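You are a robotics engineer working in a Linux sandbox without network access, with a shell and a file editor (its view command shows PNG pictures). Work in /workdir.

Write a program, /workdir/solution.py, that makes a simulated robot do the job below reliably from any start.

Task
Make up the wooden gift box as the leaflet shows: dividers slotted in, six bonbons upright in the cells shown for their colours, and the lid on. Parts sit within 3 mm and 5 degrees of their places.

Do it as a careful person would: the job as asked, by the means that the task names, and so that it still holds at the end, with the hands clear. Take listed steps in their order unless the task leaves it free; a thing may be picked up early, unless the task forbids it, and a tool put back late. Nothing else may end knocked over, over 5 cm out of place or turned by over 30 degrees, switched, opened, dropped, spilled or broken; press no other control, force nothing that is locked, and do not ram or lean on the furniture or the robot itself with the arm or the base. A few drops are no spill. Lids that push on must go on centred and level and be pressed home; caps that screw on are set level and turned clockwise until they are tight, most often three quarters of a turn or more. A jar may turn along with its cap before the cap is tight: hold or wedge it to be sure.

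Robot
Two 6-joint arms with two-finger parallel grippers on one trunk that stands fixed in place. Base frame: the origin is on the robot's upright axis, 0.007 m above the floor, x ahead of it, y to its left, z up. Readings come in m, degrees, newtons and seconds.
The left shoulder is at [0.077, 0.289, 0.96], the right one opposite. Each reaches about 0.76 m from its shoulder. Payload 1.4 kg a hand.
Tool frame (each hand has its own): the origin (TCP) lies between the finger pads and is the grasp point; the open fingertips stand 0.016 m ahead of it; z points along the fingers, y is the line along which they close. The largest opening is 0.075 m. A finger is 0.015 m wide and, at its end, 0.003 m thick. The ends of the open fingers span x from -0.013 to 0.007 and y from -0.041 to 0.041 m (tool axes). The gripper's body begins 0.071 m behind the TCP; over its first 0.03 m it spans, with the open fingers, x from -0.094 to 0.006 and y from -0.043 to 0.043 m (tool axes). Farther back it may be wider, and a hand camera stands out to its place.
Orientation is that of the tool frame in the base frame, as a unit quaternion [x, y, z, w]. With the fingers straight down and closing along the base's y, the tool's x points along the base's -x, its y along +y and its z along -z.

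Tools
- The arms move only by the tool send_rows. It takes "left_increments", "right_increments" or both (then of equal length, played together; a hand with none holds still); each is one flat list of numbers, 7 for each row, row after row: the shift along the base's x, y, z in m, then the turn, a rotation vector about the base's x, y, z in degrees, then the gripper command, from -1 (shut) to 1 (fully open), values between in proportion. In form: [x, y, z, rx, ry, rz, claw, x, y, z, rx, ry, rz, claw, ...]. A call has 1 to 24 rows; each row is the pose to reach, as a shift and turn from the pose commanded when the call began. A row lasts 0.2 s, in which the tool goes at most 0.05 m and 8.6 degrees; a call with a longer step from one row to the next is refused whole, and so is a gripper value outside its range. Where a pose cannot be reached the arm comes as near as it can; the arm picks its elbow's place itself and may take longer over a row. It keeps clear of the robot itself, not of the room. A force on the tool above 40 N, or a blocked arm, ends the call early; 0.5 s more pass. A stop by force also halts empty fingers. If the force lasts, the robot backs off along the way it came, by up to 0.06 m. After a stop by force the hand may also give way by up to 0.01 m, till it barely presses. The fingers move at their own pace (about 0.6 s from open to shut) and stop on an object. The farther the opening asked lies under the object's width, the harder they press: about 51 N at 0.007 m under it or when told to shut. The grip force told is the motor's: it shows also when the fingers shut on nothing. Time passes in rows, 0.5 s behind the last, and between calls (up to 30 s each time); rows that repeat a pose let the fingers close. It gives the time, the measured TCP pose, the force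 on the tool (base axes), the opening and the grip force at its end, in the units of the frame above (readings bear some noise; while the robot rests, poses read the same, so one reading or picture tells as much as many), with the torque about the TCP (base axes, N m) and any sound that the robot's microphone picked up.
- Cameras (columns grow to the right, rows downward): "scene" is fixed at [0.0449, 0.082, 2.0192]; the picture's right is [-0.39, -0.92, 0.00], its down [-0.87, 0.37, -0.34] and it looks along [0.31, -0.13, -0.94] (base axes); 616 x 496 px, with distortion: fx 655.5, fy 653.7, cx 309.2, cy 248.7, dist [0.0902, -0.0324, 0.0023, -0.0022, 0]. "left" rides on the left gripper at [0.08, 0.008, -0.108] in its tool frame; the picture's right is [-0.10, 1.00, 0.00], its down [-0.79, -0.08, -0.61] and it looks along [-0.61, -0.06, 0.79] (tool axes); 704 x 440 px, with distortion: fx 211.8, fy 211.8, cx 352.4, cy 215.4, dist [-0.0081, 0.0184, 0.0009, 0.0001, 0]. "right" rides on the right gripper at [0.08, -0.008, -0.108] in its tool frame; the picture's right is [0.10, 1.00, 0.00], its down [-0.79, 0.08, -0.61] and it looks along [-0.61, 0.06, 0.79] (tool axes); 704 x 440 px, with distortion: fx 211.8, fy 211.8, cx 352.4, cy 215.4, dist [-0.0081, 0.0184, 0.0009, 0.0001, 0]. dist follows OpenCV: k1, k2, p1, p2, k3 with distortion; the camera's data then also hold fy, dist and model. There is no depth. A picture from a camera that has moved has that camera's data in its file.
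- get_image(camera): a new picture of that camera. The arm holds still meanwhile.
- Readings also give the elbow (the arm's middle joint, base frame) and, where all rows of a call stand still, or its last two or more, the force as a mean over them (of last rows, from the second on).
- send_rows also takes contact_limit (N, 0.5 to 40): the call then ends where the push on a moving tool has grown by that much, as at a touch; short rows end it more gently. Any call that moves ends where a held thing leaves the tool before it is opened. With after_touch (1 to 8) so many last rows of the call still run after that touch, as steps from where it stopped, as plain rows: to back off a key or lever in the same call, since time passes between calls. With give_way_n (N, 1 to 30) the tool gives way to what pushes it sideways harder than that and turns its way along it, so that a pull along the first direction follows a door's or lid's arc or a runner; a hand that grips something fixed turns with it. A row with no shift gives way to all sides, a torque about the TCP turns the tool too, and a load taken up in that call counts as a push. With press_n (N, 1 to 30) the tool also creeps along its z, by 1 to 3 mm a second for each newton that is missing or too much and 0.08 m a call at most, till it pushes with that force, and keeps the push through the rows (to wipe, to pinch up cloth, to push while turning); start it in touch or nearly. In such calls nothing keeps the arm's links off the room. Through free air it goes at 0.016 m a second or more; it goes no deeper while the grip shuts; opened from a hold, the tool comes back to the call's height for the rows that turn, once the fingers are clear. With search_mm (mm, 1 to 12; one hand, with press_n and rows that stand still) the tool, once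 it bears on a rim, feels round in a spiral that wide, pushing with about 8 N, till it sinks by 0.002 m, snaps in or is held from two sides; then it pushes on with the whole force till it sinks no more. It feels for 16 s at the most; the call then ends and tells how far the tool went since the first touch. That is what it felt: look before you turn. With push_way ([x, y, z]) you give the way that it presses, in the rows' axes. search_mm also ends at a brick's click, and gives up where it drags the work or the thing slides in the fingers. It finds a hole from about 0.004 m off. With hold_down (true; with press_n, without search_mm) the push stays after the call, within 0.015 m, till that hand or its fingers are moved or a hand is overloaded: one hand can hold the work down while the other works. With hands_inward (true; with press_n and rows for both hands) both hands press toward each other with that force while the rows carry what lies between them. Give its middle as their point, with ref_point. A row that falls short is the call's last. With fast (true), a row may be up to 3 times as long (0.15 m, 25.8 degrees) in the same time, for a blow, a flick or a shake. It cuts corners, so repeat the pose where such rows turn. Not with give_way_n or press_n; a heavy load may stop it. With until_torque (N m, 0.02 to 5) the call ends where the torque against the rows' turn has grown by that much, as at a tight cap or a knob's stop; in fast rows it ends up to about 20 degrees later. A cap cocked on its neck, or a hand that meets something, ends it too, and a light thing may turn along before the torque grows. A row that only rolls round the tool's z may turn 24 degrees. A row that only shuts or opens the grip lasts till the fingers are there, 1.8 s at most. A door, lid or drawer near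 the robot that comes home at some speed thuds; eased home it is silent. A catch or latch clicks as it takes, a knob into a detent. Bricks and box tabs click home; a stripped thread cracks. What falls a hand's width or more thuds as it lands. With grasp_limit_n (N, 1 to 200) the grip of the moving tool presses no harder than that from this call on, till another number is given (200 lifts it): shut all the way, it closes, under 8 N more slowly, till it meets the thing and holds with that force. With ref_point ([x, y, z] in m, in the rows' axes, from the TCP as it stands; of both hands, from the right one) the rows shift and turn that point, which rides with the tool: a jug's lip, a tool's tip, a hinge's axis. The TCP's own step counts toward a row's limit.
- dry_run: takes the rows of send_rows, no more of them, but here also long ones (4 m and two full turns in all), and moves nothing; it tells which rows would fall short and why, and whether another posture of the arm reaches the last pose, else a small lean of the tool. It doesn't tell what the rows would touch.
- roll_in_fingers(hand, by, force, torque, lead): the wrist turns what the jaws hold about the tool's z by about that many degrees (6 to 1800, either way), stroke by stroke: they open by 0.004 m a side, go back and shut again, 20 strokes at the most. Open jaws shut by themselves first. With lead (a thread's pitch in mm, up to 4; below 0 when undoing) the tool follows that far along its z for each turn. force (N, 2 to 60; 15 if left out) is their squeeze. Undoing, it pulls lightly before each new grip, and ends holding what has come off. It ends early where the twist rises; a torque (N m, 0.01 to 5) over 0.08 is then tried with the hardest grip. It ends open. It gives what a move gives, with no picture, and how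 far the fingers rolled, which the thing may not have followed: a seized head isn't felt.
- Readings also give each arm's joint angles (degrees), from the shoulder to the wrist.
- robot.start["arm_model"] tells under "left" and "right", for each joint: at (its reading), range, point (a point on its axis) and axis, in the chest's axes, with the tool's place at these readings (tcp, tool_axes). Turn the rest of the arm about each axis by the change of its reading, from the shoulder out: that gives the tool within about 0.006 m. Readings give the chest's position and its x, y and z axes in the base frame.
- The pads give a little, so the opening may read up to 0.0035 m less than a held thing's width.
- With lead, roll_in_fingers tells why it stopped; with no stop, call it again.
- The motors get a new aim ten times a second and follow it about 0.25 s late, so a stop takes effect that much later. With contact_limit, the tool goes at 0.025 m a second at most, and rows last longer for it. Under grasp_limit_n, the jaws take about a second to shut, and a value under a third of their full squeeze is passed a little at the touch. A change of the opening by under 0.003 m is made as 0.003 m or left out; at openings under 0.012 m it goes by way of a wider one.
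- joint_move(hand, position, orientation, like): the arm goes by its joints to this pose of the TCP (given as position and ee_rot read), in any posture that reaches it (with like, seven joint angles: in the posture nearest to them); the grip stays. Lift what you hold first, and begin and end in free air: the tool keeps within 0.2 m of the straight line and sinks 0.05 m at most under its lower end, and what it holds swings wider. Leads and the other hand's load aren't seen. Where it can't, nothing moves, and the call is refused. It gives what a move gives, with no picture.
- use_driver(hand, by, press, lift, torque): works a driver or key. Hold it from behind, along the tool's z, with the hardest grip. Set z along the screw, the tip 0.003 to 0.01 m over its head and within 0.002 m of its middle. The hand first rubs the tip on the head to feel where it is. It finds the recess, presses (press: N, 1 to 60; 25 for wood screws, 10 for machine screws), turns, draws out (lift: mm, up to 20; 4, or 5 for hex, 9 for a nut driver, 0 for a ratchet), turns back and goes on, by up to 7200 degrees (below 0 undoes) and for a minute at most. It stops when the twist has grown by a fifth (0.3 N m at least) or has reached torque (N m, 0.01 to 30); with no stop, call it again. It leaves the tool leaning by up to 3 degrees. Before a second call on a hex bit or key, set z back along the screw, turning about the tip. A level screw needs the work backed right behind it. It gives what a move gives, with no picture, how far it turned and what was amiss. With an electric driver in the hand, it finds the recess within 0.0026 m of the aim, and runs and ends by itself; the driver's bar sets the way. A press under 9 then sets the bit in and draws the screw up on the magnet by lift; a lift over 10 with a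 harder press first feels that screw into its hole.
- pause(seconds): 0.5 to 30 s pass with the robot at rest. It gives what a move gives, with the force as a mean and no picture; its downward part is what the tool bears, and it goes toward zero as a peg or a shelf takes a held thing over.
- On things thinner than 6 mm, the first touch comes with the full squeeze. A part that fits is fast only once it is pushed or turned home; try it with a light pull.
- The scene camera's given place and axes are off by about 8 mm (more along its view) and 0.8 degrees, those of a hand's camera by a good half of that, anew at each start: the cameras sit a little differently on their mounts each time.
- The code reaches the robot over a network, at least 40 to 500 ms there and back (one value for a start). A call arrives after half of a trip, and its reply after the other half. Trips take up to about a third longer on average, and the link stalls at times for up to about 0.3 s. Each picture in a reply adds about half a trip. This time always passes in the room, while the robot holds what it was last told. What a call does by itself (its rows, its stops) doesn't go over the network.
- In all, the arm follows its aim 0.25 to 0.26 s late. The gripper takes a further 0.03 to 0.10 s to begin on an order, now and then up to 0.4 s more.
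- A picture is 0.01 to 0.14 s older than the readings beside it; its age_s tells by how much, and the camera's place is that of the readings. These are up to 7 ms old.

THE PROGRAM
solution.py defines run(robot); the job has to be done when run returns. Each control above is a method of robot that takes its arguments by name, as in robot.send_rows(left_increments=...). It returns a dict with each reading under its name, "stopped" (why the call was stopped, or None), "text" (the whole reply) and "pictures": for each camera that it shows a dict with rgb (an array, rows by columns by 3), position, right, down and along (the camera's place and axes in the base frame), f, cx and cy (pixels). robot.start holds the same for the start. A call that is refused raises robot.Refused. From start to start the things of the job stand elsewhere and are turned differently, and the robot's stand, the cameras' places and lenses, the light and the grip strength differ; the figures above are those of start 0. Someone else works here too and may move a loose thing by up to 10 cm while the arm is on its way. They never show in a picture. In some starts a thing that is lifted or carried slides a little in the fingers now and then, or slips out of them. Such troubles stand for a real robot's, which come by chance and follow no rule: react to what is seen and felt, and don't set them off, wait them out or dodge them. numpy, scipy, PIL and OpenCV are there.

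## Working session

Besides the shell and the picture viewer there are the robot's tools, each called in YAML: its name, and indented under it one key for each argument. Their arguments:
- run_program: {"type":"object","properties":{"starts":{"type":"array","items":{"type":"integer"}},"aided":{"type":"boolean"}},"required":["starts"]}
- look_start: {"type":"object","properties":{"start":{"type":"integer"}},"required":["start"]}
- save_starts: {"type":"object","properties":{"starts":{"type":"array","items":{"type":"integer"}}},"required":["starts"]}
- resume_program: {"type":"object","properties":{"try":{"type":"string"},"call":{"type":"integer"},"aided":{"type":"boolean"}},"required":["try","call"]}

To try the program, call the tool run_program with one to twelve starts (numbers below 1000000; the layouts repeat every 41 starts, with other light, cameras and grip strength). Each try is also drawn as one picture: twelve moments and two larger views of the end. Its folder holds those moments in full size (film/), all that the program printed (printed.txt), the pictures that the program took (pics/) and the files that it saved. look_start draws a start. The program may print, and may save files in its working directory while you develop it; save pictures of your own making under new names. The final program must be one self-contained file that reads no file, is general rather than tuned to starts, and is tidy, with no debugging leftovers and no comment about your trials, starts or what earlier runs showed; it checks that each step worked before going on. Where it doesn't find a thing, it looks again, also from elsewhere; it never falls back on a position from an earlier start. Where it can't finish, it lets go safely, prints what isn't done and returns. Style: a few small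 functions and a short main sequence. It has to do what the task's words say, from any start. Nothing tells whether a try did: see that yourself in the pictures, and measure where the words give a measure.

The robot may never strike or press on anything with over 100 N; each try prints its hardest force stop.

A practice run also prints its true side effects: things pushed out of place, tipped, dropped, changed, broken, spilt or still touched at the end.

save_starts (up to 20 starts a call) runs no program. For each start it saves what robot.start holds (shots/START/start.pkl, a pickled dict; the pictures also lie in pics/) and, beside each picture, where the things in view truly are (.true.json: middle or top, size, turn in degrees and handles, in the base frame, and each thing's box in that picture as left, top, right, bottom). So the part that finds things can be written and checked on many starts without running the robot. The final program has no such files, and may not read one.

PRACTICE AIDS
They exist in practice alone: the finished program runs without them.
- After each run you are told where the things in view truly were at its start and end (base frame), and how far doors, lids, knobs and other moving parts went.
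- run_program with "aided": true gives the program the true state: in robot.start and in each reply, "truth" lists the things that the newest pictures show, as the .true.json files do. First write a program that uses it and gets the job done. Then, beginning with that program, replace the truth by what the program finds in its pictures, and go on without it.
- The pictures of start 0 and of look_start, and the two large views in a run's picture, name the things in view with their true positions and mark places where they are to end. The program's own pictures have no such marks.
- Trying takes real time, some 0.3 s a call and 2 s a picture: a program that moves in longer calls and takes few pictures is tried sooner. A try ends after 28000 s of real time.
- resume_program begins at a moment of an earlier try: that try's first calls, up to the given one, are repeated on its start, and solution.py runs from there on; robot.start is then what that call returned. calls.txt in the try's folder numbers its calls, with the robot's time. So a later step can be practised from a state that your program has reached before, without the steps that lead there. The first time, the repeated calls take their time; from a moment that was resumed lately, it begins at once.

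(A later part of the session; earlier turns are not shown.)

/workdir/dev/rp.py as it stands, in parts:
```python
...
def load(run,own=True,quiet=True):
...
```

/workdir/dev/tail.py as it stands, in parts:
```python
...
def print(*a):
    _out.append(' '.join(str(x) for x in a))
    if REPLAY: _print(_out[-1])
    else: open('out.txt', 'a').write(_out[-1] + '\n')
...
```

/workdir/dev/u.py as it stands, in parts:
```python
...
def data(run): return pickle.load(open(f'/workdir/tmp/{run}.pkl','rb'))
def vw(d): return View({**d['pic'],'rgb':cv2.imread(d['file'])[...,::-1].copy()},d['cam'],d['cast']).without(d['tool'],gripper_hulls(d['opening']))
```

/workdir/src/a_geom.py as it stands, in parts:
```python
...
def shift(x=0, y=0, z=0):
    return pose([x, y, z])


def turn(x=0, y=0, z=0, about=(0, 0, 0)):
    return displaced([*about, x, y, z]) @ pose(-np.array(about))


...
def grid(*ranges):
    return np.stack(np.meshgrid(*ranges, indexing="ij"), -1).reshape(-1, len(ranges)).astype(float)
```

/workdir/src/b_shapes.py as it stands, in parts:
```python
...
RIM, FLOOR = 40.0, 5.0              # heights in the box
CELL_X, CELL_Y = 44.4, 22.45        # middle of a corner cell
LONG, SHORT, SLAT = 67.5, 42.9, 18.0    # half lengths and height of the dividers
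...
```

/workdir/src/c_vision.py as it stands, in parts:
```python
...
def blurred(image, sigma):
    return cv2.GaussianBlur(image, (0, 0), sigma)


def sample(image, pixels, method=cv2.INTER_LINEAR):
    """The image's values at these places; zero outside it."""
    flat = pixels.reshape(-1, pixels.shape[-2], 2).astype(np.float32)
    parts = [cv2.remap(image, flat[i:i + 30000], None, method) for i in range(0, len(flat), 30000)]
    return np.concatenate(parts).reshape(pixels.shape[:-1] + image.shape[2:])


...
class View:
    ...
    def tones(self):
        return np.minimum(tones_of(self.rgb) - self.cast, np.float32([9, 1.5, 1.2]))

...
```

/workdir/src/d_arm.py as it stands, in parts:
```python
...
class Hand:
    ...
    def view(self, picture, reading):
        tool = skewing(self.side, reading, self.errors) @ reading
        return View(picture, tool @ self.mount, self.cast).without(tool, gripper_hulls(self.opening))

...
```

View /workdir/tmp/a.png

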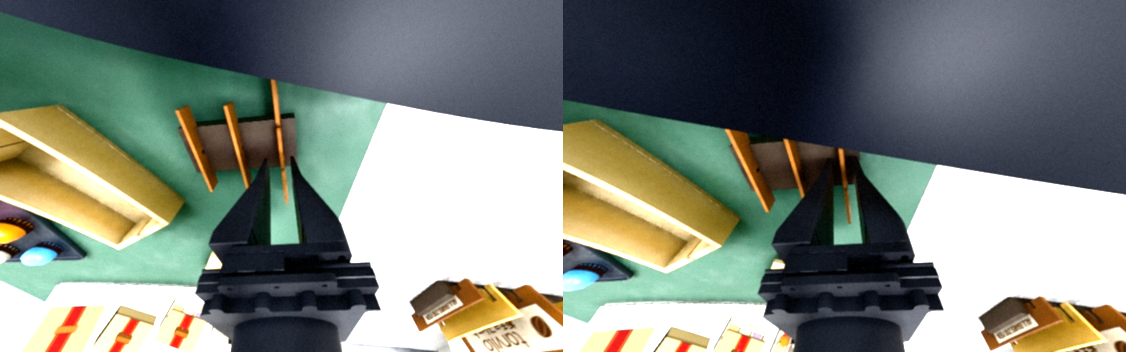

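```bash
cd /workdir/dev && cat t39.py; ls ../shots | wc -l; ls ../shots/16 ../shots/16/pics; python3 -c "
import json;d=json.load(open('/workdir/shots/16/pics/000_scene.true.json'));print(type(d));
for t in (d if isinstance(d,list) else d['things']): print(t['name'],t['centre'],t.get('size'),t['yaw'])"
```

```text
from u import *
for k in range(41):
    s=pickle.load(open(f'/workdir/shots/{k}/start.pkl','rb'));T={}
    for c in('left','right','scene'):
        L=json.load(open(f'/workdir/shots/{k}/pics/000_{c}.true.json'))['things']
        for t in L: T[t['name']]=t
    class R: start=s
    if not all(n in T for n in ('bonbon dish','slat rack','long divider','gift box lid','wooden gift box')): continue
    b=Bench(R,leaflet());b.box.place(tpose(T['wooden gift box']));b.table=b.box.pose[2,3]
    rk=tpose(T['slat rack']);rk=rk@turn(z=180*((inv(rk)@tpose(T['long divider']))[0,3]>0));b.rack.place(rk)
    for p in b.parts[3:]: p.place(tpose(T.get(p.name if p.round else 'gift box lid',T['bonbon dish'])))
    P=grid(*PATCHES,[b.table]).reshape(len(PATCHES[0]),-1,3);g=0
    for c,p in s['pictures'].items():
        v=View(p,camera_pose(p),table_tone([p]));m=np.uint8(sample(v.colour('table'),v.pixels(np.eye(4),P))>0.6)
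        if c!='scene': g=g|cv2.morphologyEx(m,cv2.MORPH_OPEN,np.ones((7,7)))
    b.top=cv2.fillConvexPoly(g*0,cv2.convexHull(cv2.findNonZero(g)),1)
    b.bare=(b.top>0)&~(abs(moved(inv(tpose(T['bonbon dish'])),P)[...,:2])<np.array(T['bonbon dish']['size'][:2])[::-1 if 0 else 1]*500+4).all(-1)
    d=np.array([tpose(T[n])[:3,3] for n in T if 'bonbon' in n]);loc=moved(inv(tpose(T['bonbon dish'])),d);ext=(126,66) if np.ptp(loc[:,0])>np.ptp(loc[:,1]) else (66,126)
    b.bare=(b.top>0)&~(abs(moved(inv(tpose(T['bonbon dish'])),P)[...,:2])<ext).all(-1)
    pl=best_place(b);q=b.box.pose if pl is None else pl
    c=np.array([least_costs(b.hands,p,[q@p.seat])[0] for p in b.parts])
    edge=5*sample(cv2.distanceTransform(b.top,cv2.DIST_L2,5),(moved(q,dots(ring(72,50,0)))[:,:2]-P[0,0,:2])[:,::-1]/5).min()
    try: pl_=best_plan(b.hands,b.parts[0],q@b.parts[0].seat);sl=slack(pl_.hand.side,q@b.parts[0].seat@pl_.way@pl_.hold.tool)
    except Impossible: sl=-1
    print(k,offsets_of(b.box.pose)[[0,1,5]].round().astype(int),'' if pl is None else offsets_of(pl)[[0,1,5]].round().astype(int),'e%d s%d'%(edge,sl),'%.1f %.1f %.1f %.1f'%(c[0],c[1:3].max(),c[3:9].max(),c[9]))
52
../shots/16:
pics
start.pkl

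../shots/16/pics:
000_left.json
000_left.png
000_left.true.json
000_right.json
000_right.png
000_right.true.json
000_scene.json
000_scene.png
000_scene.true.json
<class 'dict'>
wooden gift box [0.322, 0.149, 0.75] [0.144, 0.101, 0.04] -138.0
long divider [0.228, 0.348, 0.751] [0.135, 0.003, 0.018] 16.0
short divider [0.239, 0.31, 0.751] [0.086, 0.003, 0.018] 16.0
short divider [0.25, 0.271, 0.751] [0.086, 0.003, 0.018] 16.0
brown bonbon [0.311, -0.007, 0.746] [0.03, 0.029, 0.025] 98.0
purple bonbon [0.368, 0.0, 0.746] [0.03, 0.029, 0.025] 98.0
green bonbon [0.376, -0.057, 0.746] [0.03, 0.029, 0.025] 98.0
orange bonbon [0.426, 0.008, 0.746] [0.03, 0.029, 0.025] 98.0
pink bonbon [0.433, -0.05, 0.746] [0.03, 0.029, 0.025] 98.0
white bonbon [0.491, -0.042, 0.746] [0.03, 0.029, 0.025] 98.0
gift box lid [0.485, 0.334, 0.744] [0.144, 0.101, 0.028] -104.0
slat rack [0.239, 0.31, 0.739] [0.11, 0.05, 0.018] -74.0
yellow bonbon [0.318, -0.065, 0.746] [0.03, 0.029, 0.025] 98.0
blue bonbon [0.483, 0.016, 0.746] [0.03, 0.029, 0.025] 98.0
bonbon dish [0.401, -0.025, 0.734] [0.125, 0.245, 0.008] -82.0
gift box leaflet [0.704, 0.177, 0.863] [0.42, 0.193, 0.265] -86.0
```

```bash
cd /workdir && dev/s 019_start25 50 123; dev/s 019_start3 48 70
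```

```text
 #50 [0.8 3.2 50.6 -0.1 0.5 0.9] T[1.2 3.9 51.0] 0 q 0.99 0.81 slid [-0.4 1.3 0.7] F0 w2.0
 #52 [1.8 -2.8 43.5 -0.4 -4.7 -0.0] T[2.1 -2.4 42.0] 4 q 0.99 0.76 slid [-0.4 2.6 -0.2] F0 w2.0
 #54 [1.7 -1.2 45.7 -0.6 -6.2 0.1] T[0.9 -0.5 42.0] 4 q 0.99 0.81 slid [-0.4 5.0 -2.0] F1 w2.0
 #56 [-0.3 1.2 41.6 -0.2 -4.2 0.4] T[-0.3 1.4 38.0] 2 q 0.99 0.82 slid [-0.4 5.0 -2.0] F-1 w2.0
 #58 [2.7 1.4 45.4 0.0 -4.5 0.3] T[2.4 2.1 42.0] 2 q 0.98 0.80 slid [-0.4 5.0 -2.0] F1 w2.0
 #60 [1.1 0.4 42.5 -0.1 -4.4 0.3] T[0.5 0.9 39.0] 2 q 0.99 0.82 slid [-0.4 5.0 -2.0] F1 w2.0
 #62 [0.2 -0.9 29.7 -0.3 -3.9 -0.4] T[0.0 0.0 26.] 2 q 0.99 0.75 slid [-0.4 5.0 -2.0] F-1 w2.0
 #64 [0.6 -0.2 23.6 -0.1 -3.5 -0.5] T[0.0 0.0 20.] 2 q 0.99 0.72 slid [-0.5 5.0 -1.3] F0 w2.0
 #66 [0.5 -0.3 4.8 -0.1 -0.5 -0.5] T[0.0 0.0 1.] 2 q 1.00 0.71 slid [-0.5 5.0 -1.3] F7 w2.0
Trying again: the long divider is caught
 BACK #66
 #71 rack [-25.9 -1.8 38.4 -0.4 0.2 89.6] q 0.96 F [-2 1 0] z 1.7
 #75 rack [-25.7 -0.1 17.4 -0.1 -0.3 90.0] q 0.90 F [-4 2 10] z 1.7
 SQUARED #76 [-0.4 -0.2 1.2 -0.2 0.5 0.1]
 #78 [1.6 0.2 48.3 0.3 -0.2 0.4] T[1.4 0.3 49.0] 0 q 0.99 0.79 slid [-0.3 1.2 0.5] F1 w2.0
 #80 [2.4 -1.9 43.2 0.1 -4.1 -0.2] T[1.7 -1.1 43.0] 4 q 0.99 0.81 slid [-0.3 1.2 0.5] F1 w2.0
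 #82 [1.2 -0.1 44.8 -0.6 -5.5 -0.1] T[0.5 0.8 43.0] 4 q 0.99 0.69 slid [-0.3 3.1 -0.9] F0 w2.0
 #85 [1.4 0.1 34.6 -0.7 -6.6 0.3] T[0.0 0.0 31.] 4 q 0.99 0.78 slid [-0.3 5.3 -2.8] F3 w2.0
Trying again: the box is not where it was
 BACK #88
 #102 rack [-24.8 0.1 38.7 -0.7 0.9 90.1] q 0.96 F [0 1 0] z 1.6
 #106 rack [-26.1 -1.4 17.5 -0.1 -0.6 90.3] q 0.91 F [-2 0 7] z 1.6
 SQUARED #107 [-0.4 -0.2 1.3 -0.0 0.2 0.0]
 #109 [7.9 6.6 47.8 0.5 1.1 0.7] T[7.8 6.9 48.0] 1 q 0.99 0.79 slid [-0.3 1.3 0.2] F0 w2.0
 #111 [0.9 -1.3 44.2 0.2 -4.0 0.1] T[0.0 -0.0 44.] 4 q 0.99 0.79 slid [-0.3 1.3 0.2] F0 w2.0
 #113 [0.9 -0.7 42.3 0.1 -3.8 0.1] T[0.0 -0.0 43.] 4 q 0.99 0.79 slid [-0.3 1.3 0.2] F-1 w2.0
 #115 [0.2 0.5 29.6 0.1 -3.6 0.3] T[-0.3 1.4 30.0] 4 q 0.99 0.72 slid [-0.3 1.3 0.2] F0 w2.0
 #117 [0.8 0.1 21.9 -0.0 -3.9 -0.1] T[-0.3 1.4 22.0] 4 q 0.99 0.71 slid [-0.3 1.3 0.2] F0 w2.0
 #119 [-0.2 -0.4 -0.1 -0.2 -0.1 -0.1] T[0.0 0.0 0.] 0 q 1.00 0.77 slid [-0.3 1.3 0.2] F4 w2.0
 #123 box [0.5 -0.7 89.9 0.3 -0.0 0.2] q 0.99 F [2 0 0] z 4.2
 SEAT #123 long divider 0.1 [-0.2 -0.4 -0.6 -0.1 0.2 -0.0] T[0.0 0.0 0.] 0 0.95
 PICK #123 short divider left at [319.9 142.0 753.8] tilt 20 yaw -19 to yaw 32
 #49 long divider [-0.7 -0.0 0.9 0.1 0.3 -0.0] q 0.89 F [0 0 1] z 10.8
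 #53 [2.7 -0.5 51.8 -1.4 0.1 -0.1] T[2.2 -0.2 52.0] 1 q 0.99 0.94 slid [0.1 0.2 -0.1] F0 w2.0
 #55 [1.1 0.6 44.8 -0.2 -5.2 -0.1] T[-0.3 1.4 43.0] 4 q 0.99 0.86 slid [0.1 2.1 -1.5] F0 w2.0
 #58 [1.1 -0.6 34.9 -0.2 -6.1 -0.6] T[0.0 0.0 32.] 3 q 0.99 0.93 slid [0.1 3.7 -2.8] F0 w2.0
 #61 [0.4 -1.2 23.8 -0.2 -7.8 -1.1] T[-0.5 -0.8 22.0] 11 q 1.00 0.98 slid [0.1 2.3 -5.5] F1 w1.9
 #64 [-0.8 -0.0 13.4 -0.2 -2.2 -0.4] T[0.0 0.0 13.] 11 q 0.99 0.93 slid [0.2 1.1 -7.6] F21 w1.9
Trying again: the long divider is caught
 BACK #64
Trying again: the rack is not where it was
 BACK #69
```

```bash
cd /workdir && V='(4,(305,55,385,275),5)' python3 dev/rp.py 019_start25 50 52 54 62 66
```

```text
(no output)
```

View /workdir/tmp/a.png

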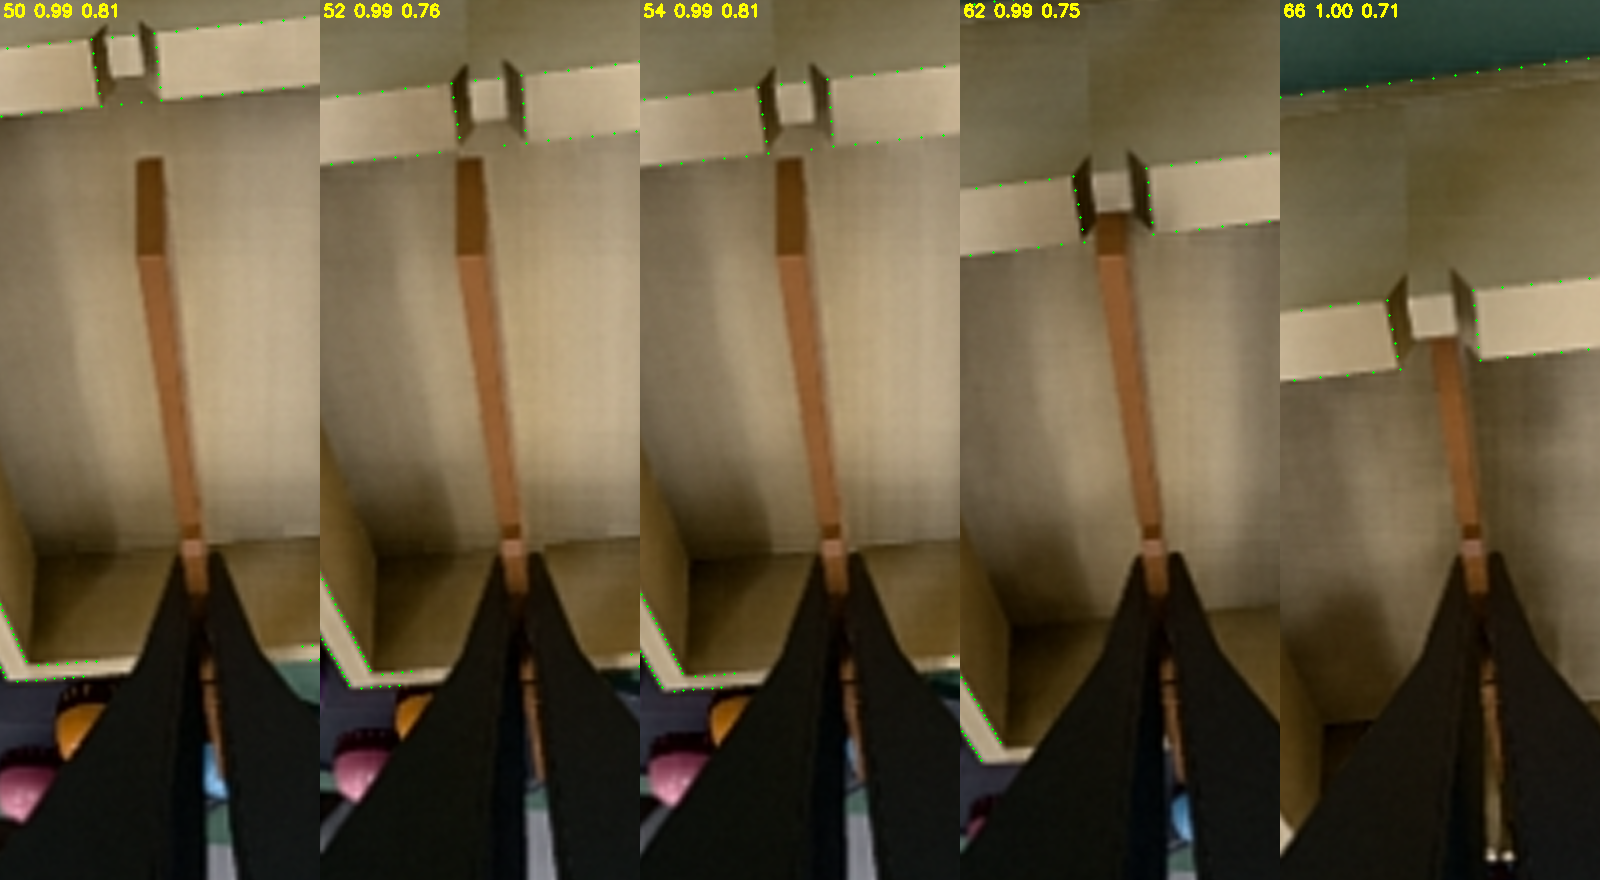

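```bash
cd /workdir && dev/s 019_start7 30 50; dev/s 019_start36 30 50; V='(3,(230,20,470,250),2)' python3 dev/rp.py 019_start7 44 48
```

```text
 #33 [-0.4 0.8 48.8 -0.2 0.2 -0.3] T[-0.8 0.5 49.0] 0 q 0.98 0.99 slid [-0.5 0.6 -0.1] F0 w2.0
 #35 [0.2 0.7 41.2 0.0 -3.5 -0.3] T[-0.8 0.5 42.0] 3 q 0.99 0.99 slid [-0.5 0.6 -0.1] F0 w2.0
 #37 [1.5 -0.1 44.4 0.0 -4.2 -0.1] T[-0.0 0.0 45.] 4 q 0.97 1.00 slid [-0.5 0.6 -0.1] F0 w2.0
 #40 [0.4 -0.5 30.9 0.2 -4.1 -0.1] T[0.0 0.0 31.] 4 q 0.97 0.99 slid [-0.5 0.6 -0.1] F0 w2.0
 #42 [0.6 0.4 22.6 0.5 -4.0 0.0] T[0.0 0.0 23.] 4 q 0.98 0.97 slid [-0.5 0.6 -0.1] F0 w2.0
 #44 [0.2 0.2 0.2 0.0 -0.4 -0.0] T[0.0 -0.0 0.] 0 q 0.98 0.98 slid [-0.5 0.6 -0.1] F4 w2.0
 #48 box [-1.2 1.7 86.2 0.2 -0.0 -0.0] q 0.98 F [1 0 0] z 1.5
 SEAT #48 long divider inf [0.1 -1.6 0.2 -0.0 0.2 2.0] T[0.0 -0.0 0.] 0 0.42
Stopping, as the long divider is nowhere to be seen.0 Not in place: long divider, short divider, short divider, green bonbon,
 #31 long divider [-0.5 -0.5 0.1 0.1 0.1 -0.2] q 0.88 F [0 0 0] z 12.9
 #36 [-4.3 0.8 43.9 -0.1 0.0 -0.1] T[-4.1 0.6 44.0] 0 q 0.97 0.89 slid [0.7 0.5 -0.3] F0 w2.0
 #38 [2.4 -1.8 43.1 0.1 -3.9 -0.2] T[2.2 -1.8 43.0] 4 q 0.96 0.91 slid [0.7 0.5 -0.3] F1 w2.0
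 #40 [1.1 -0.8 42.0 -0.1 -4.1 0.1] T[1.1 -0.9 42.0] 4 q 0.97 0.85 slid [0.7 0.5 -0.3] F0 w2.0
 #42 [0.1 0.1 32.9 -0.3 -4.0 0.1] T[-1.1 0.9 33.0] 4 q 0.97 0.89 slid [0.7 0.5 -0.3] F0 w2.0
 #44 [0.6 0.1 25.5 -0.4 -4.0 -0.1] T[0.0 0.0 25.] 4 q 0.97 0.89 slid [0.7 0.5 -0.3] F0 w2.0
 #46 [-0.1 -0.4 -0.1 0.0 -0.3 -0.2] T[-1.0 -0.1 0.0] 0 q 0.97 0.95 slid [0.7 0.5 -0.3] F4 w2.0
 #50 box [-4.0 -1.2 87.4 0.3 0.2 179.8] q 0.98 F [0 1 0] z 5.7
 SEAT #50 long divider 0.2 [-0.1 -0.4 -0.4 -0.1 0.3 -0.1] T[-1.0 -0.1 0.0] 0 0.76
 PICK #50 short divider left at [509.6 279.0 764.8] tilt 20 yaw 33 to yaw -1
```

View /workdir/tmp/a.png

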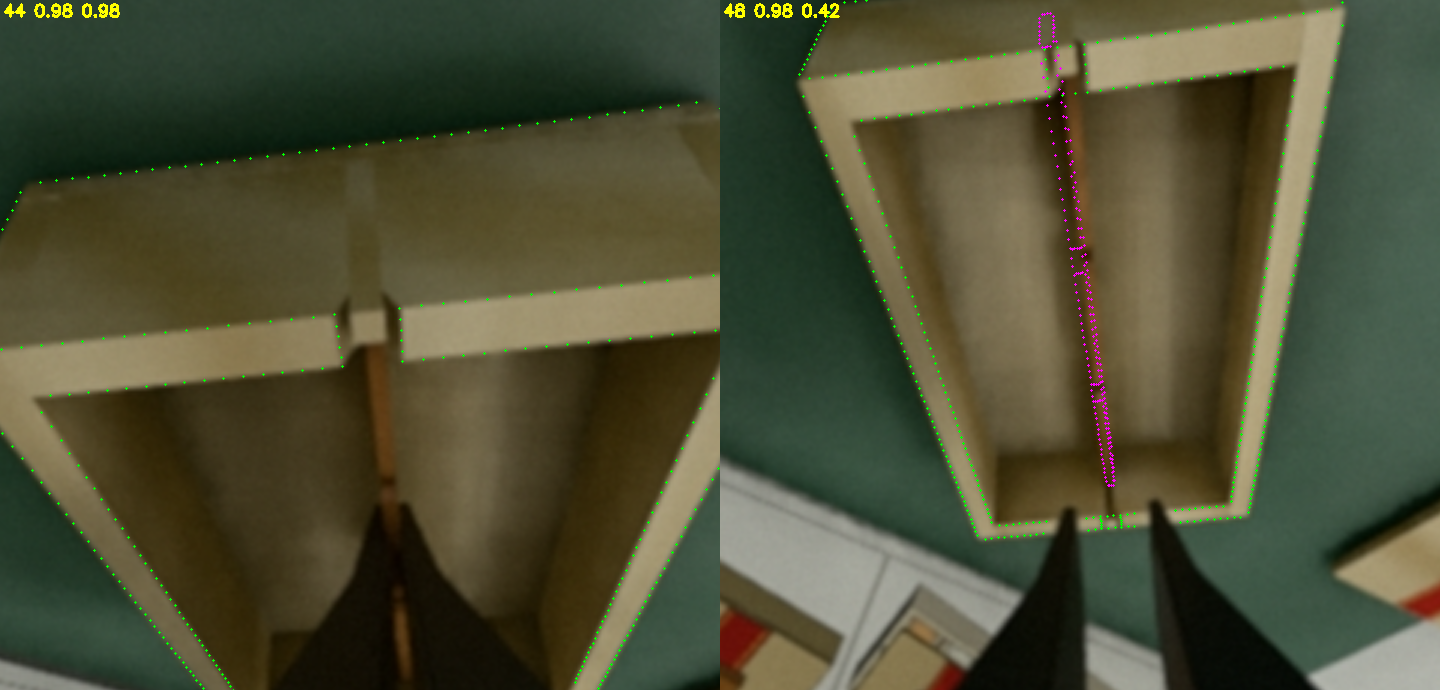

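```bash
cd /workdir/dev && ls ../tmp/*.pkl | tr '\n' ' '; cat > t41.py <<'E'
from u import *
import re
def notch(view, frame):
    xs = np.arange(-8, 8.1, 0.25)
    light = sample(view.tones[..., 0], view.pixels(frame, grid(xs - CELL_X / 2, [0], [SLAT - 1.7])))
    d=light - blurred(light, 10).ravel()
    return xs[np.argmin(d)],d.min()
def ridge(view, frame, xs):
    ys = np.arange(-8, 8.1, 0.5)
    pixels = view.pixels(frame, grid(xs, ys, [SLAT])).reshape(len(xs), -1, 2)
    red = np.median(sample(view.tones[..., 1], pixels), 0)
    return ys[red.argmax()], red.max()-np.median(red)
for f in sorted(glob.glob('/workdir/tmp/01*_start*.pkl')):
    run=os.path.basename(f)[:-4];D=data(run);o=[];g=None;last=None
    out=open(f'/workdir/runs/{run}/out.txt').read();sq=[int(x) for x in re.findall(r'SQUARED #(\d+)',out)]
    for n,d in D.items():
        if d['held']=='long divider':
            if g is None or last in sq: g=d['grasp'];o.append('|')
            x,c=notch(vw(d),d['tool']@g);o.append('%.1f'%x+('?' if c>-.03 else ''))
        else: g=None
        last=n
    print(run,' '.join(o))
    o=[]
    for n,name in re.findall(r'SEAT #(\d+) (long|short)',out):
        d=D[int(n)];B=d['found']['box'];L=LONG if name=='long' else SHORT
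        S=shift(z=FLOOR) if name=='long' else shift(np.sign((inv(B)@d['tool'])[0,3])*CELL_X/2,0,FLOOR)@turn(z=90)
        o+=['%.1f/%.2f'%ridge(vw(d),B@S,s*L*np.linspace(.45,.75,9)) for s in(-1,1)]
    print('    ',' '.join(o))
E
python3 t41.py
```

```text
../tmp/014_start0.pkl ../tmp/014_start20.pkl ../tmp/014_start25.pkl ../tmp/014_start5.pkl ../tmp/014_start7.pkl ../tmp/015_start0.pkl ../tmp/015_start20.pkl ../tmp/015_start25.pkl ../tmp/015_start5.pkl ../tmp/015_start7.pkl ../tmp/019_start11.pkl ../tmp/019_start16.pkl ../tmp/019_start25.pkl ../tmp/019_start3.pkl ../tmp/019_start36.pkl ../tmp/019_start7.pkl ../tmp/boxobs.pkl ../tmp/fq.pkl 014_start0 | 0.2 0.2 0.2 0.2 0.2 0.2 0.2 0.2
     
014_start20 | 0.2 0.2 0.2 0.2 0.2 0.2 0.2 -5.5 -5.5 -5.5 -6.2 -5.5 -5.5 8.0 8.0 8.0 -6.2 -6.2 -6.2 -6.2 -6.2 -6.2 8.0 -6.2 -6.2 -6.2 -6.2 -6.2 -6.2 8.0 8.0 -6.2 8.0 -6.2 -6.2 -6.2 -6.2 8.0 8.0 -6.2 -6.2 -6.2 8.0 8.0 8.0 -6.2 8.0 8.0 -6.2 -6.2 -6.2 -6.2 -6.2 -6.2 -6.2
     
014_start25 | 0.5 0.5 0.5 0.5 0.5 0.5 0.5 0.5 0.5 | 0.5 0.5 0.5 0.5 0.5 0.5 0.5 0.5 0.5 0.5 0.5 -0.2 0.5 0.5 -0.2 -0.2 0.5 -0.2 0.5 0.5 -0.2 -0.2 0.5 0.5
     
014_start5 | 1.0 1.0 1.0 1.0 1.0 1.0
     
014_start7 | 8.0 1.0 1.0 1.0 8.0 1.0
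     
015_start0 | 0.2 0.2 0.2 0.2 0.2 0.2 0.2 0.2
     -0.5/0.15 -0.5/0.17 2.0/0.13 2.0/0.11 1.0/0.11 2.5/0.15
015_start20 | 1.0 1.0 1.0 1.0 1.0 1.0 1.0 1.0 1.0 1.0 1.0
     -0.5/0.12 0.0/0.17 0.0/0.15 0.0/0.15 -0.5/0.16 0.0/0.16
015_start25 | 1.5 1.5 1.5 1.5 1.5 1.5 1.5 1.5 1.5 1.5 1.5 1.5 | 0.2 0.2 0.2 0.2 0.2 0.2 0.2 0.2 0.2 0.2 | 0.2 0.2 0.2 0.2 0.2 0.2 | -0.8 -0.8 -0.8 | 0.0 0.0 0.0 0.0 0.0 0.0 0.0
     0.0/0.18 0.0/0.15 0.5/0.16 0.5/0.17 -0.5/0.12 -1.0/0.15
015_start5 | 0.2 0.2 0.2 0.2 0.2 0.2 0.2 0.2 | -0.8 -0.8 -0.8 -0.8 -2.2 -2.5 1.0 1.0 | 0.8 0.8 0.8 0.8 0.8 0.8 0.8 0.8 0.8
     -0.5/0.15 -0.5/0.19 0.0/0.15 0.0/0.19 0.5/0.16 2.0/0.16 0.5/0.18 1.0/0.18 0.0/0.18 0.5/0.15
015_start7 | 8.0 0.8 0.8 0.0 8.0 0.0 0.0 0.0 0.8 0.8 | 8.0 0.2 0.2 0.2 0.2 0.2 8.0 8.0 0.2 0.2 0.2 0.2 0.2 | 8.0 0.5 0.5 0.5 0.5 0.5 0.5 0.5 | 1.8 1.8 1.8 1.8 1.8 1.8 1.8 1.8 1.5 1.8
     -0.5/0.15 -0.5/0.11 -0.5/0.15 -0.5/0.13 1.0/0.16 1.0/0.17 0.0/0.16 0.5/0.16
019_start11 
     
019_start16 
     
019_start25 | 1.0 1.0 1.0 1.0 1.0 1.0 1.0 1.0 1.0 1.0 1.0 1.0 | 0.5 -0.2 -0.2 -0.2 -0.2 | 1.2 1.2 1.2 | 8.0 0.0 0.0 0.0 0.0 -0.2
     0.0/0.17 0.0/0.14 -1.0/0.15 -0.5/0.17 -1.5/0.11 -1.0/0.15
019_start3 | 8.0 8.0 8.0 -3.5 -5.5 -4.5 | -5.0 1.5 8.0 | 8.0
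     
019_start36 | -0.2 -0.2 -0.2 -0.2 -0.2 -0.2
     -2.0/0.06 0.0/0.17 -1.0/0.16 -0.5/0.16 -1.0/0.17 -1.0/0.18
019_start7 | 8.0 0.0 0.0 8.0 8.0 0.0
     -0.5/0.15 -0.5/0.13
```

```bash
cd /workdir && dev/s 019_start36 100 206 | cut -c1-112; V='(2,(182,20,522,270),3)' python3 dev/rp.py 019_start36 171 174 205
```

```text
 #103 green bonbon [8.5 1.2 20.6 0.4 0.1 0.7] q 0.98 F [0 0 1] z 6.5
 #106 green bonbon [-3.3 0.0 2.2 0.1 -0.1 0.2] q 0.97 F [0 0 1] z 5.6
 #108 green bonbon [-0.3 0.9 -0.8 0.1 0.0 0.3] q 1.00 F [0 0 1] z 6.1
 #113 [-5.5 -0.7 53.4 -0.3 1.0 0.3] T[-3.8 -0.6 51.5] 1 q 1.00 0.93 slid [-0.5 5.1 -0.0] F1 w26.7
 #115 [0.1 -1.5 22.3 3.9 0.6 0.2] T[2.3 -2.1 20.5] 4 q 1.00 1.00 slid [-0.5 5.1 -0.0] F1 w26.7
 #117 [-1.2 -0.0 22.3 3.7 0.1 -0.1] T[0.2 -1.3 20.5] 4 q 1.00 0.93 slid [-0.5 5.1 -0.0] F0 w26.7
 #119 [-1.2 1.3 3.0 4.1 0.4 0.0] T[1.1 0.8 0.5] 4 q 1.00 0.00 slid [-0.5 5.1 -0.0] F0 w26.7
 #121 [-0.2 0.6 3.8 4.1 0.4 0.0] T[2.2 -0.1 1.5] 4 q 0.99 0.00 slid [-0.5 5.1 -0.0] F0 w26.7
 #128 box [5.0 0.1 52.3 24.8 6.8 -147.6] q 1.00 F [3 2 0] z 3.3
 SEAT #128 green bonbon 2.0 [1.7 -1.2] T[1.2 -0.2 -0.5] 0 0.92
 PICK #128 brown bonbon right at [510.3 -114.6 755.4] tilt 20 yaw 0 to yaw 89
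 #132 brown bonbon [-2.8 1.2 27.3 -0.0 -0.1 -0.6] q 0.84 F [-1 0 0] z 2.4
 #135 brown bonbon [0.0 0.3 1.4 0.0 0.0 -0.2] q 0.86 F [0 0 1] z 2.2
 #140 [-3.3 1.8 51.1 0.2 -0.4 -1.0] T[-1.7 2.5 51.5] 0 q 0.99 0.87 slid [0.5 -0.5 -0.1] F0 w27.0
 #142 [1.0 1.5 22.3 3.4 0.2 -0.0] T[2.4 0.8 22.5] 4 q 0.99 0.91 slid [0.5 -0.5 -0.1] F-1 w27.0
 #144 [-0.1 1.1 4.5 3.9 0.0 -0.2] T[1.4 0.7 4.5] 4 q 0.98 0.00 slid [0.5 -0.5 -0.1] F1 w27.0
 #151 box [-38.4 -0.6 44.5 24.7 6.3 -147.5] q 0.99 F [3 3 0] z 1.9
 SEAT #151 brown bonbon 1.3 [1.2 0.3] T[1.5 -0.3 -0.5] 0 0.83
 PLACE [420.3 44.5 754.0 1.1 0.1 88.6] -> [420.0 150.0 752.1 0.0 0.0 30.0]
 PICK #151 box left at [420.3 44.5 754.0] tilt 20 yaw -91 to yaw 89
 #157 box [-3.1 1.0 22.3 -0.9 1.0 -0.3] q 0.96 F [0 0 0] z 5.6
 #160 box [-0.0 -0.5 1.4 0.2 0.0 -0.1] q 0.96 F [0 0 0] z 5.2
 #169 box [2.4 -2.5 41.7 0.5 0.6 -179.7] q 0.93 F [-1 0 0] z 1.4
 PICK #169 pink bonbon right at [635.3 -154.7 753.2] tilt 35 yaw 0 to yaw 30
Trying again: the pink bonbon is not where it was
 BACK #174
 PICK #175 pink bonbon right at [604.3 -142.7 758.3] tilt 35 yaw -0 to yaw 30
 #178 pink bonbon [-4.8 0.7 27.5 -0.0 0.0 -0.0] q 0.97 F [0 0 1] z 4.0
 #181 pink bonbon [-3.4 1.2 0.8 0.1 -0.2 0.1] q 0.86 F [-3 0 0] z 2.9
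 #183 pink bonbon [2.1 0.7 -0.3 0.0 0.3 -0.2] q 0.94 F [-1 0 2] z 3.7
 #185 pink bonbon [-0.8 -0.2 0.7 -0.0 0.2 -0.0] q 0.89 F [0 0 1] z 3.3
 #189 [0.6 -1.0 46.4 -0.5 0.0 0.8] T[-1.2 -0.8 46.5] 1 q 0.99 0.93 slid [0.5 2.2 0.2] F1 w26.7
 #191 [-0.6 -1.2 22.2 -4.0 0.3 0.2] T[-2.6 -1.3 21.5] 3 q 1.00 0.93 slid [0.5 2.2 0.2] F1 w26.7
 #193 [-2.5 -0.5 3.6 -3.5 0.3 0.3] T[-3.9 0.5 3.5] 3 q 0.92 0.00 slid [0.5 2.2 0.2] F0 w26.7
 #195 [1.7 0.1 4.1 -3.8 0.2 0.1] T[0.5 0.5 3.5] 4 q 0.96 0.00 slid [0.5 2.2 0.2] F1 w26.7
 #197 [-1.3 -0.2 3.6 -3.8 0.3 0.1] T[-3.0 0.0 3.5] 4 q 0.94 0.00 slid [0.5 2.2 0.2] F2 w26.7
 #199 [-0.1 0.2 3.4 -3.7 0.4 0.1] T[-1.7 0.5 3.5] 4 q 0.95 0.00 slid [0.5 2.2 0.2] F0 w26.7
 #205 box [-46.8 21.1 71.2 -6.1 -2.1 -135.6] q 0.98 F [-3 -1 1] z 4.3
 SEAT #205 pink bonbon inf [0.0 0.] T[-2.2 1.8 -0.5] 0 0.00
```

View /workdir/tmp/a.png

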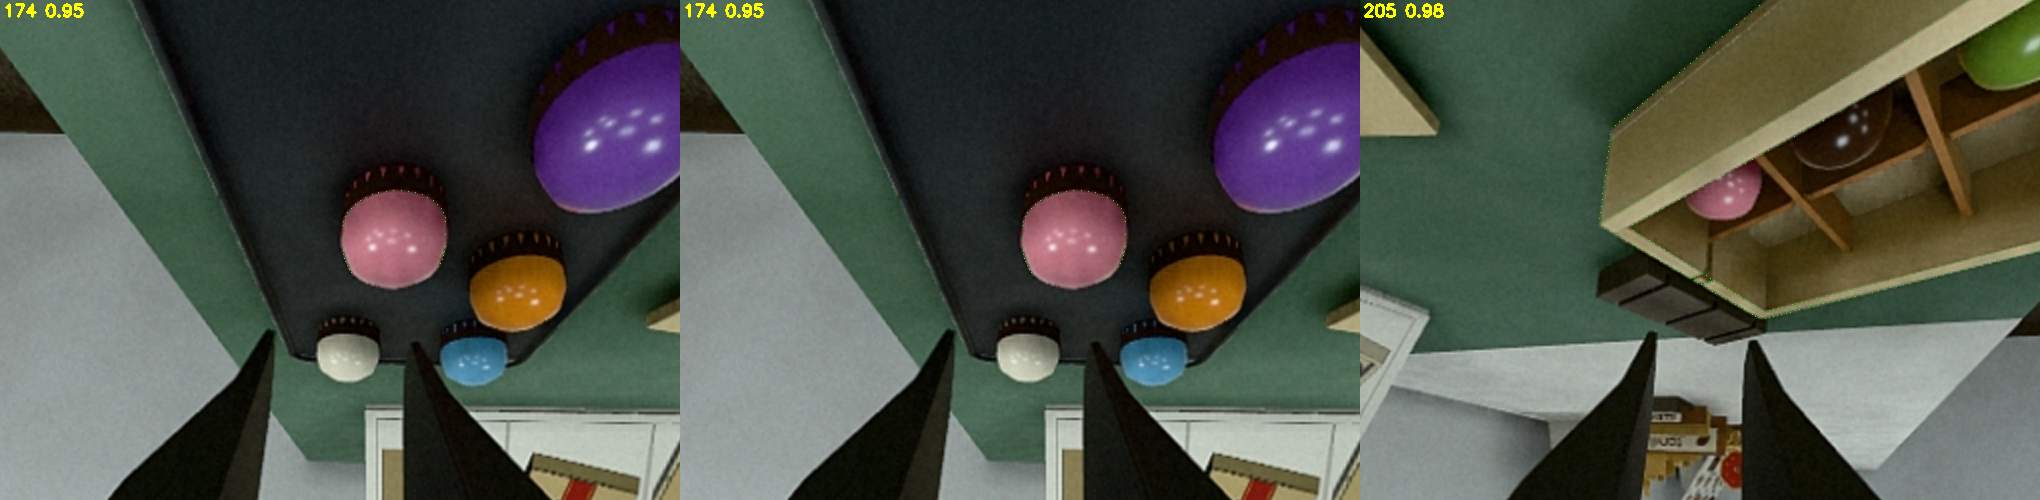

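```bash
cd /workdir/dev && cat t38.py; python3 t38.py 019_start11
```

```text
import rp,sys,cv2,numpy as np
G,r=rp.load(sys.argv[1],own=False);B={}
def bp(b): B['b']=b;raise SystemExit
G['best_place']=bp;rp.play(G,r,1e9,());b=B['b'];globals().update(G)
im=np.dstack([np.uint8(b.bare)*200]*3)
for t in [b.box,b.rack]+b.parts:
    for p in moved(t.pose,t.shape.points): 
        i,j=((p[:2]-(150,-450))/5).round().astype(int);im[min(i,129),j]=(0,0,255)
cv2.imwrite('/workdir/tmp/a.png',np.hstack([cv2.resize(im[::-1,::-1],(677,440),interpolation=0),cv2.imread(r.idx[sorted(r.idx)[3]])]))
```

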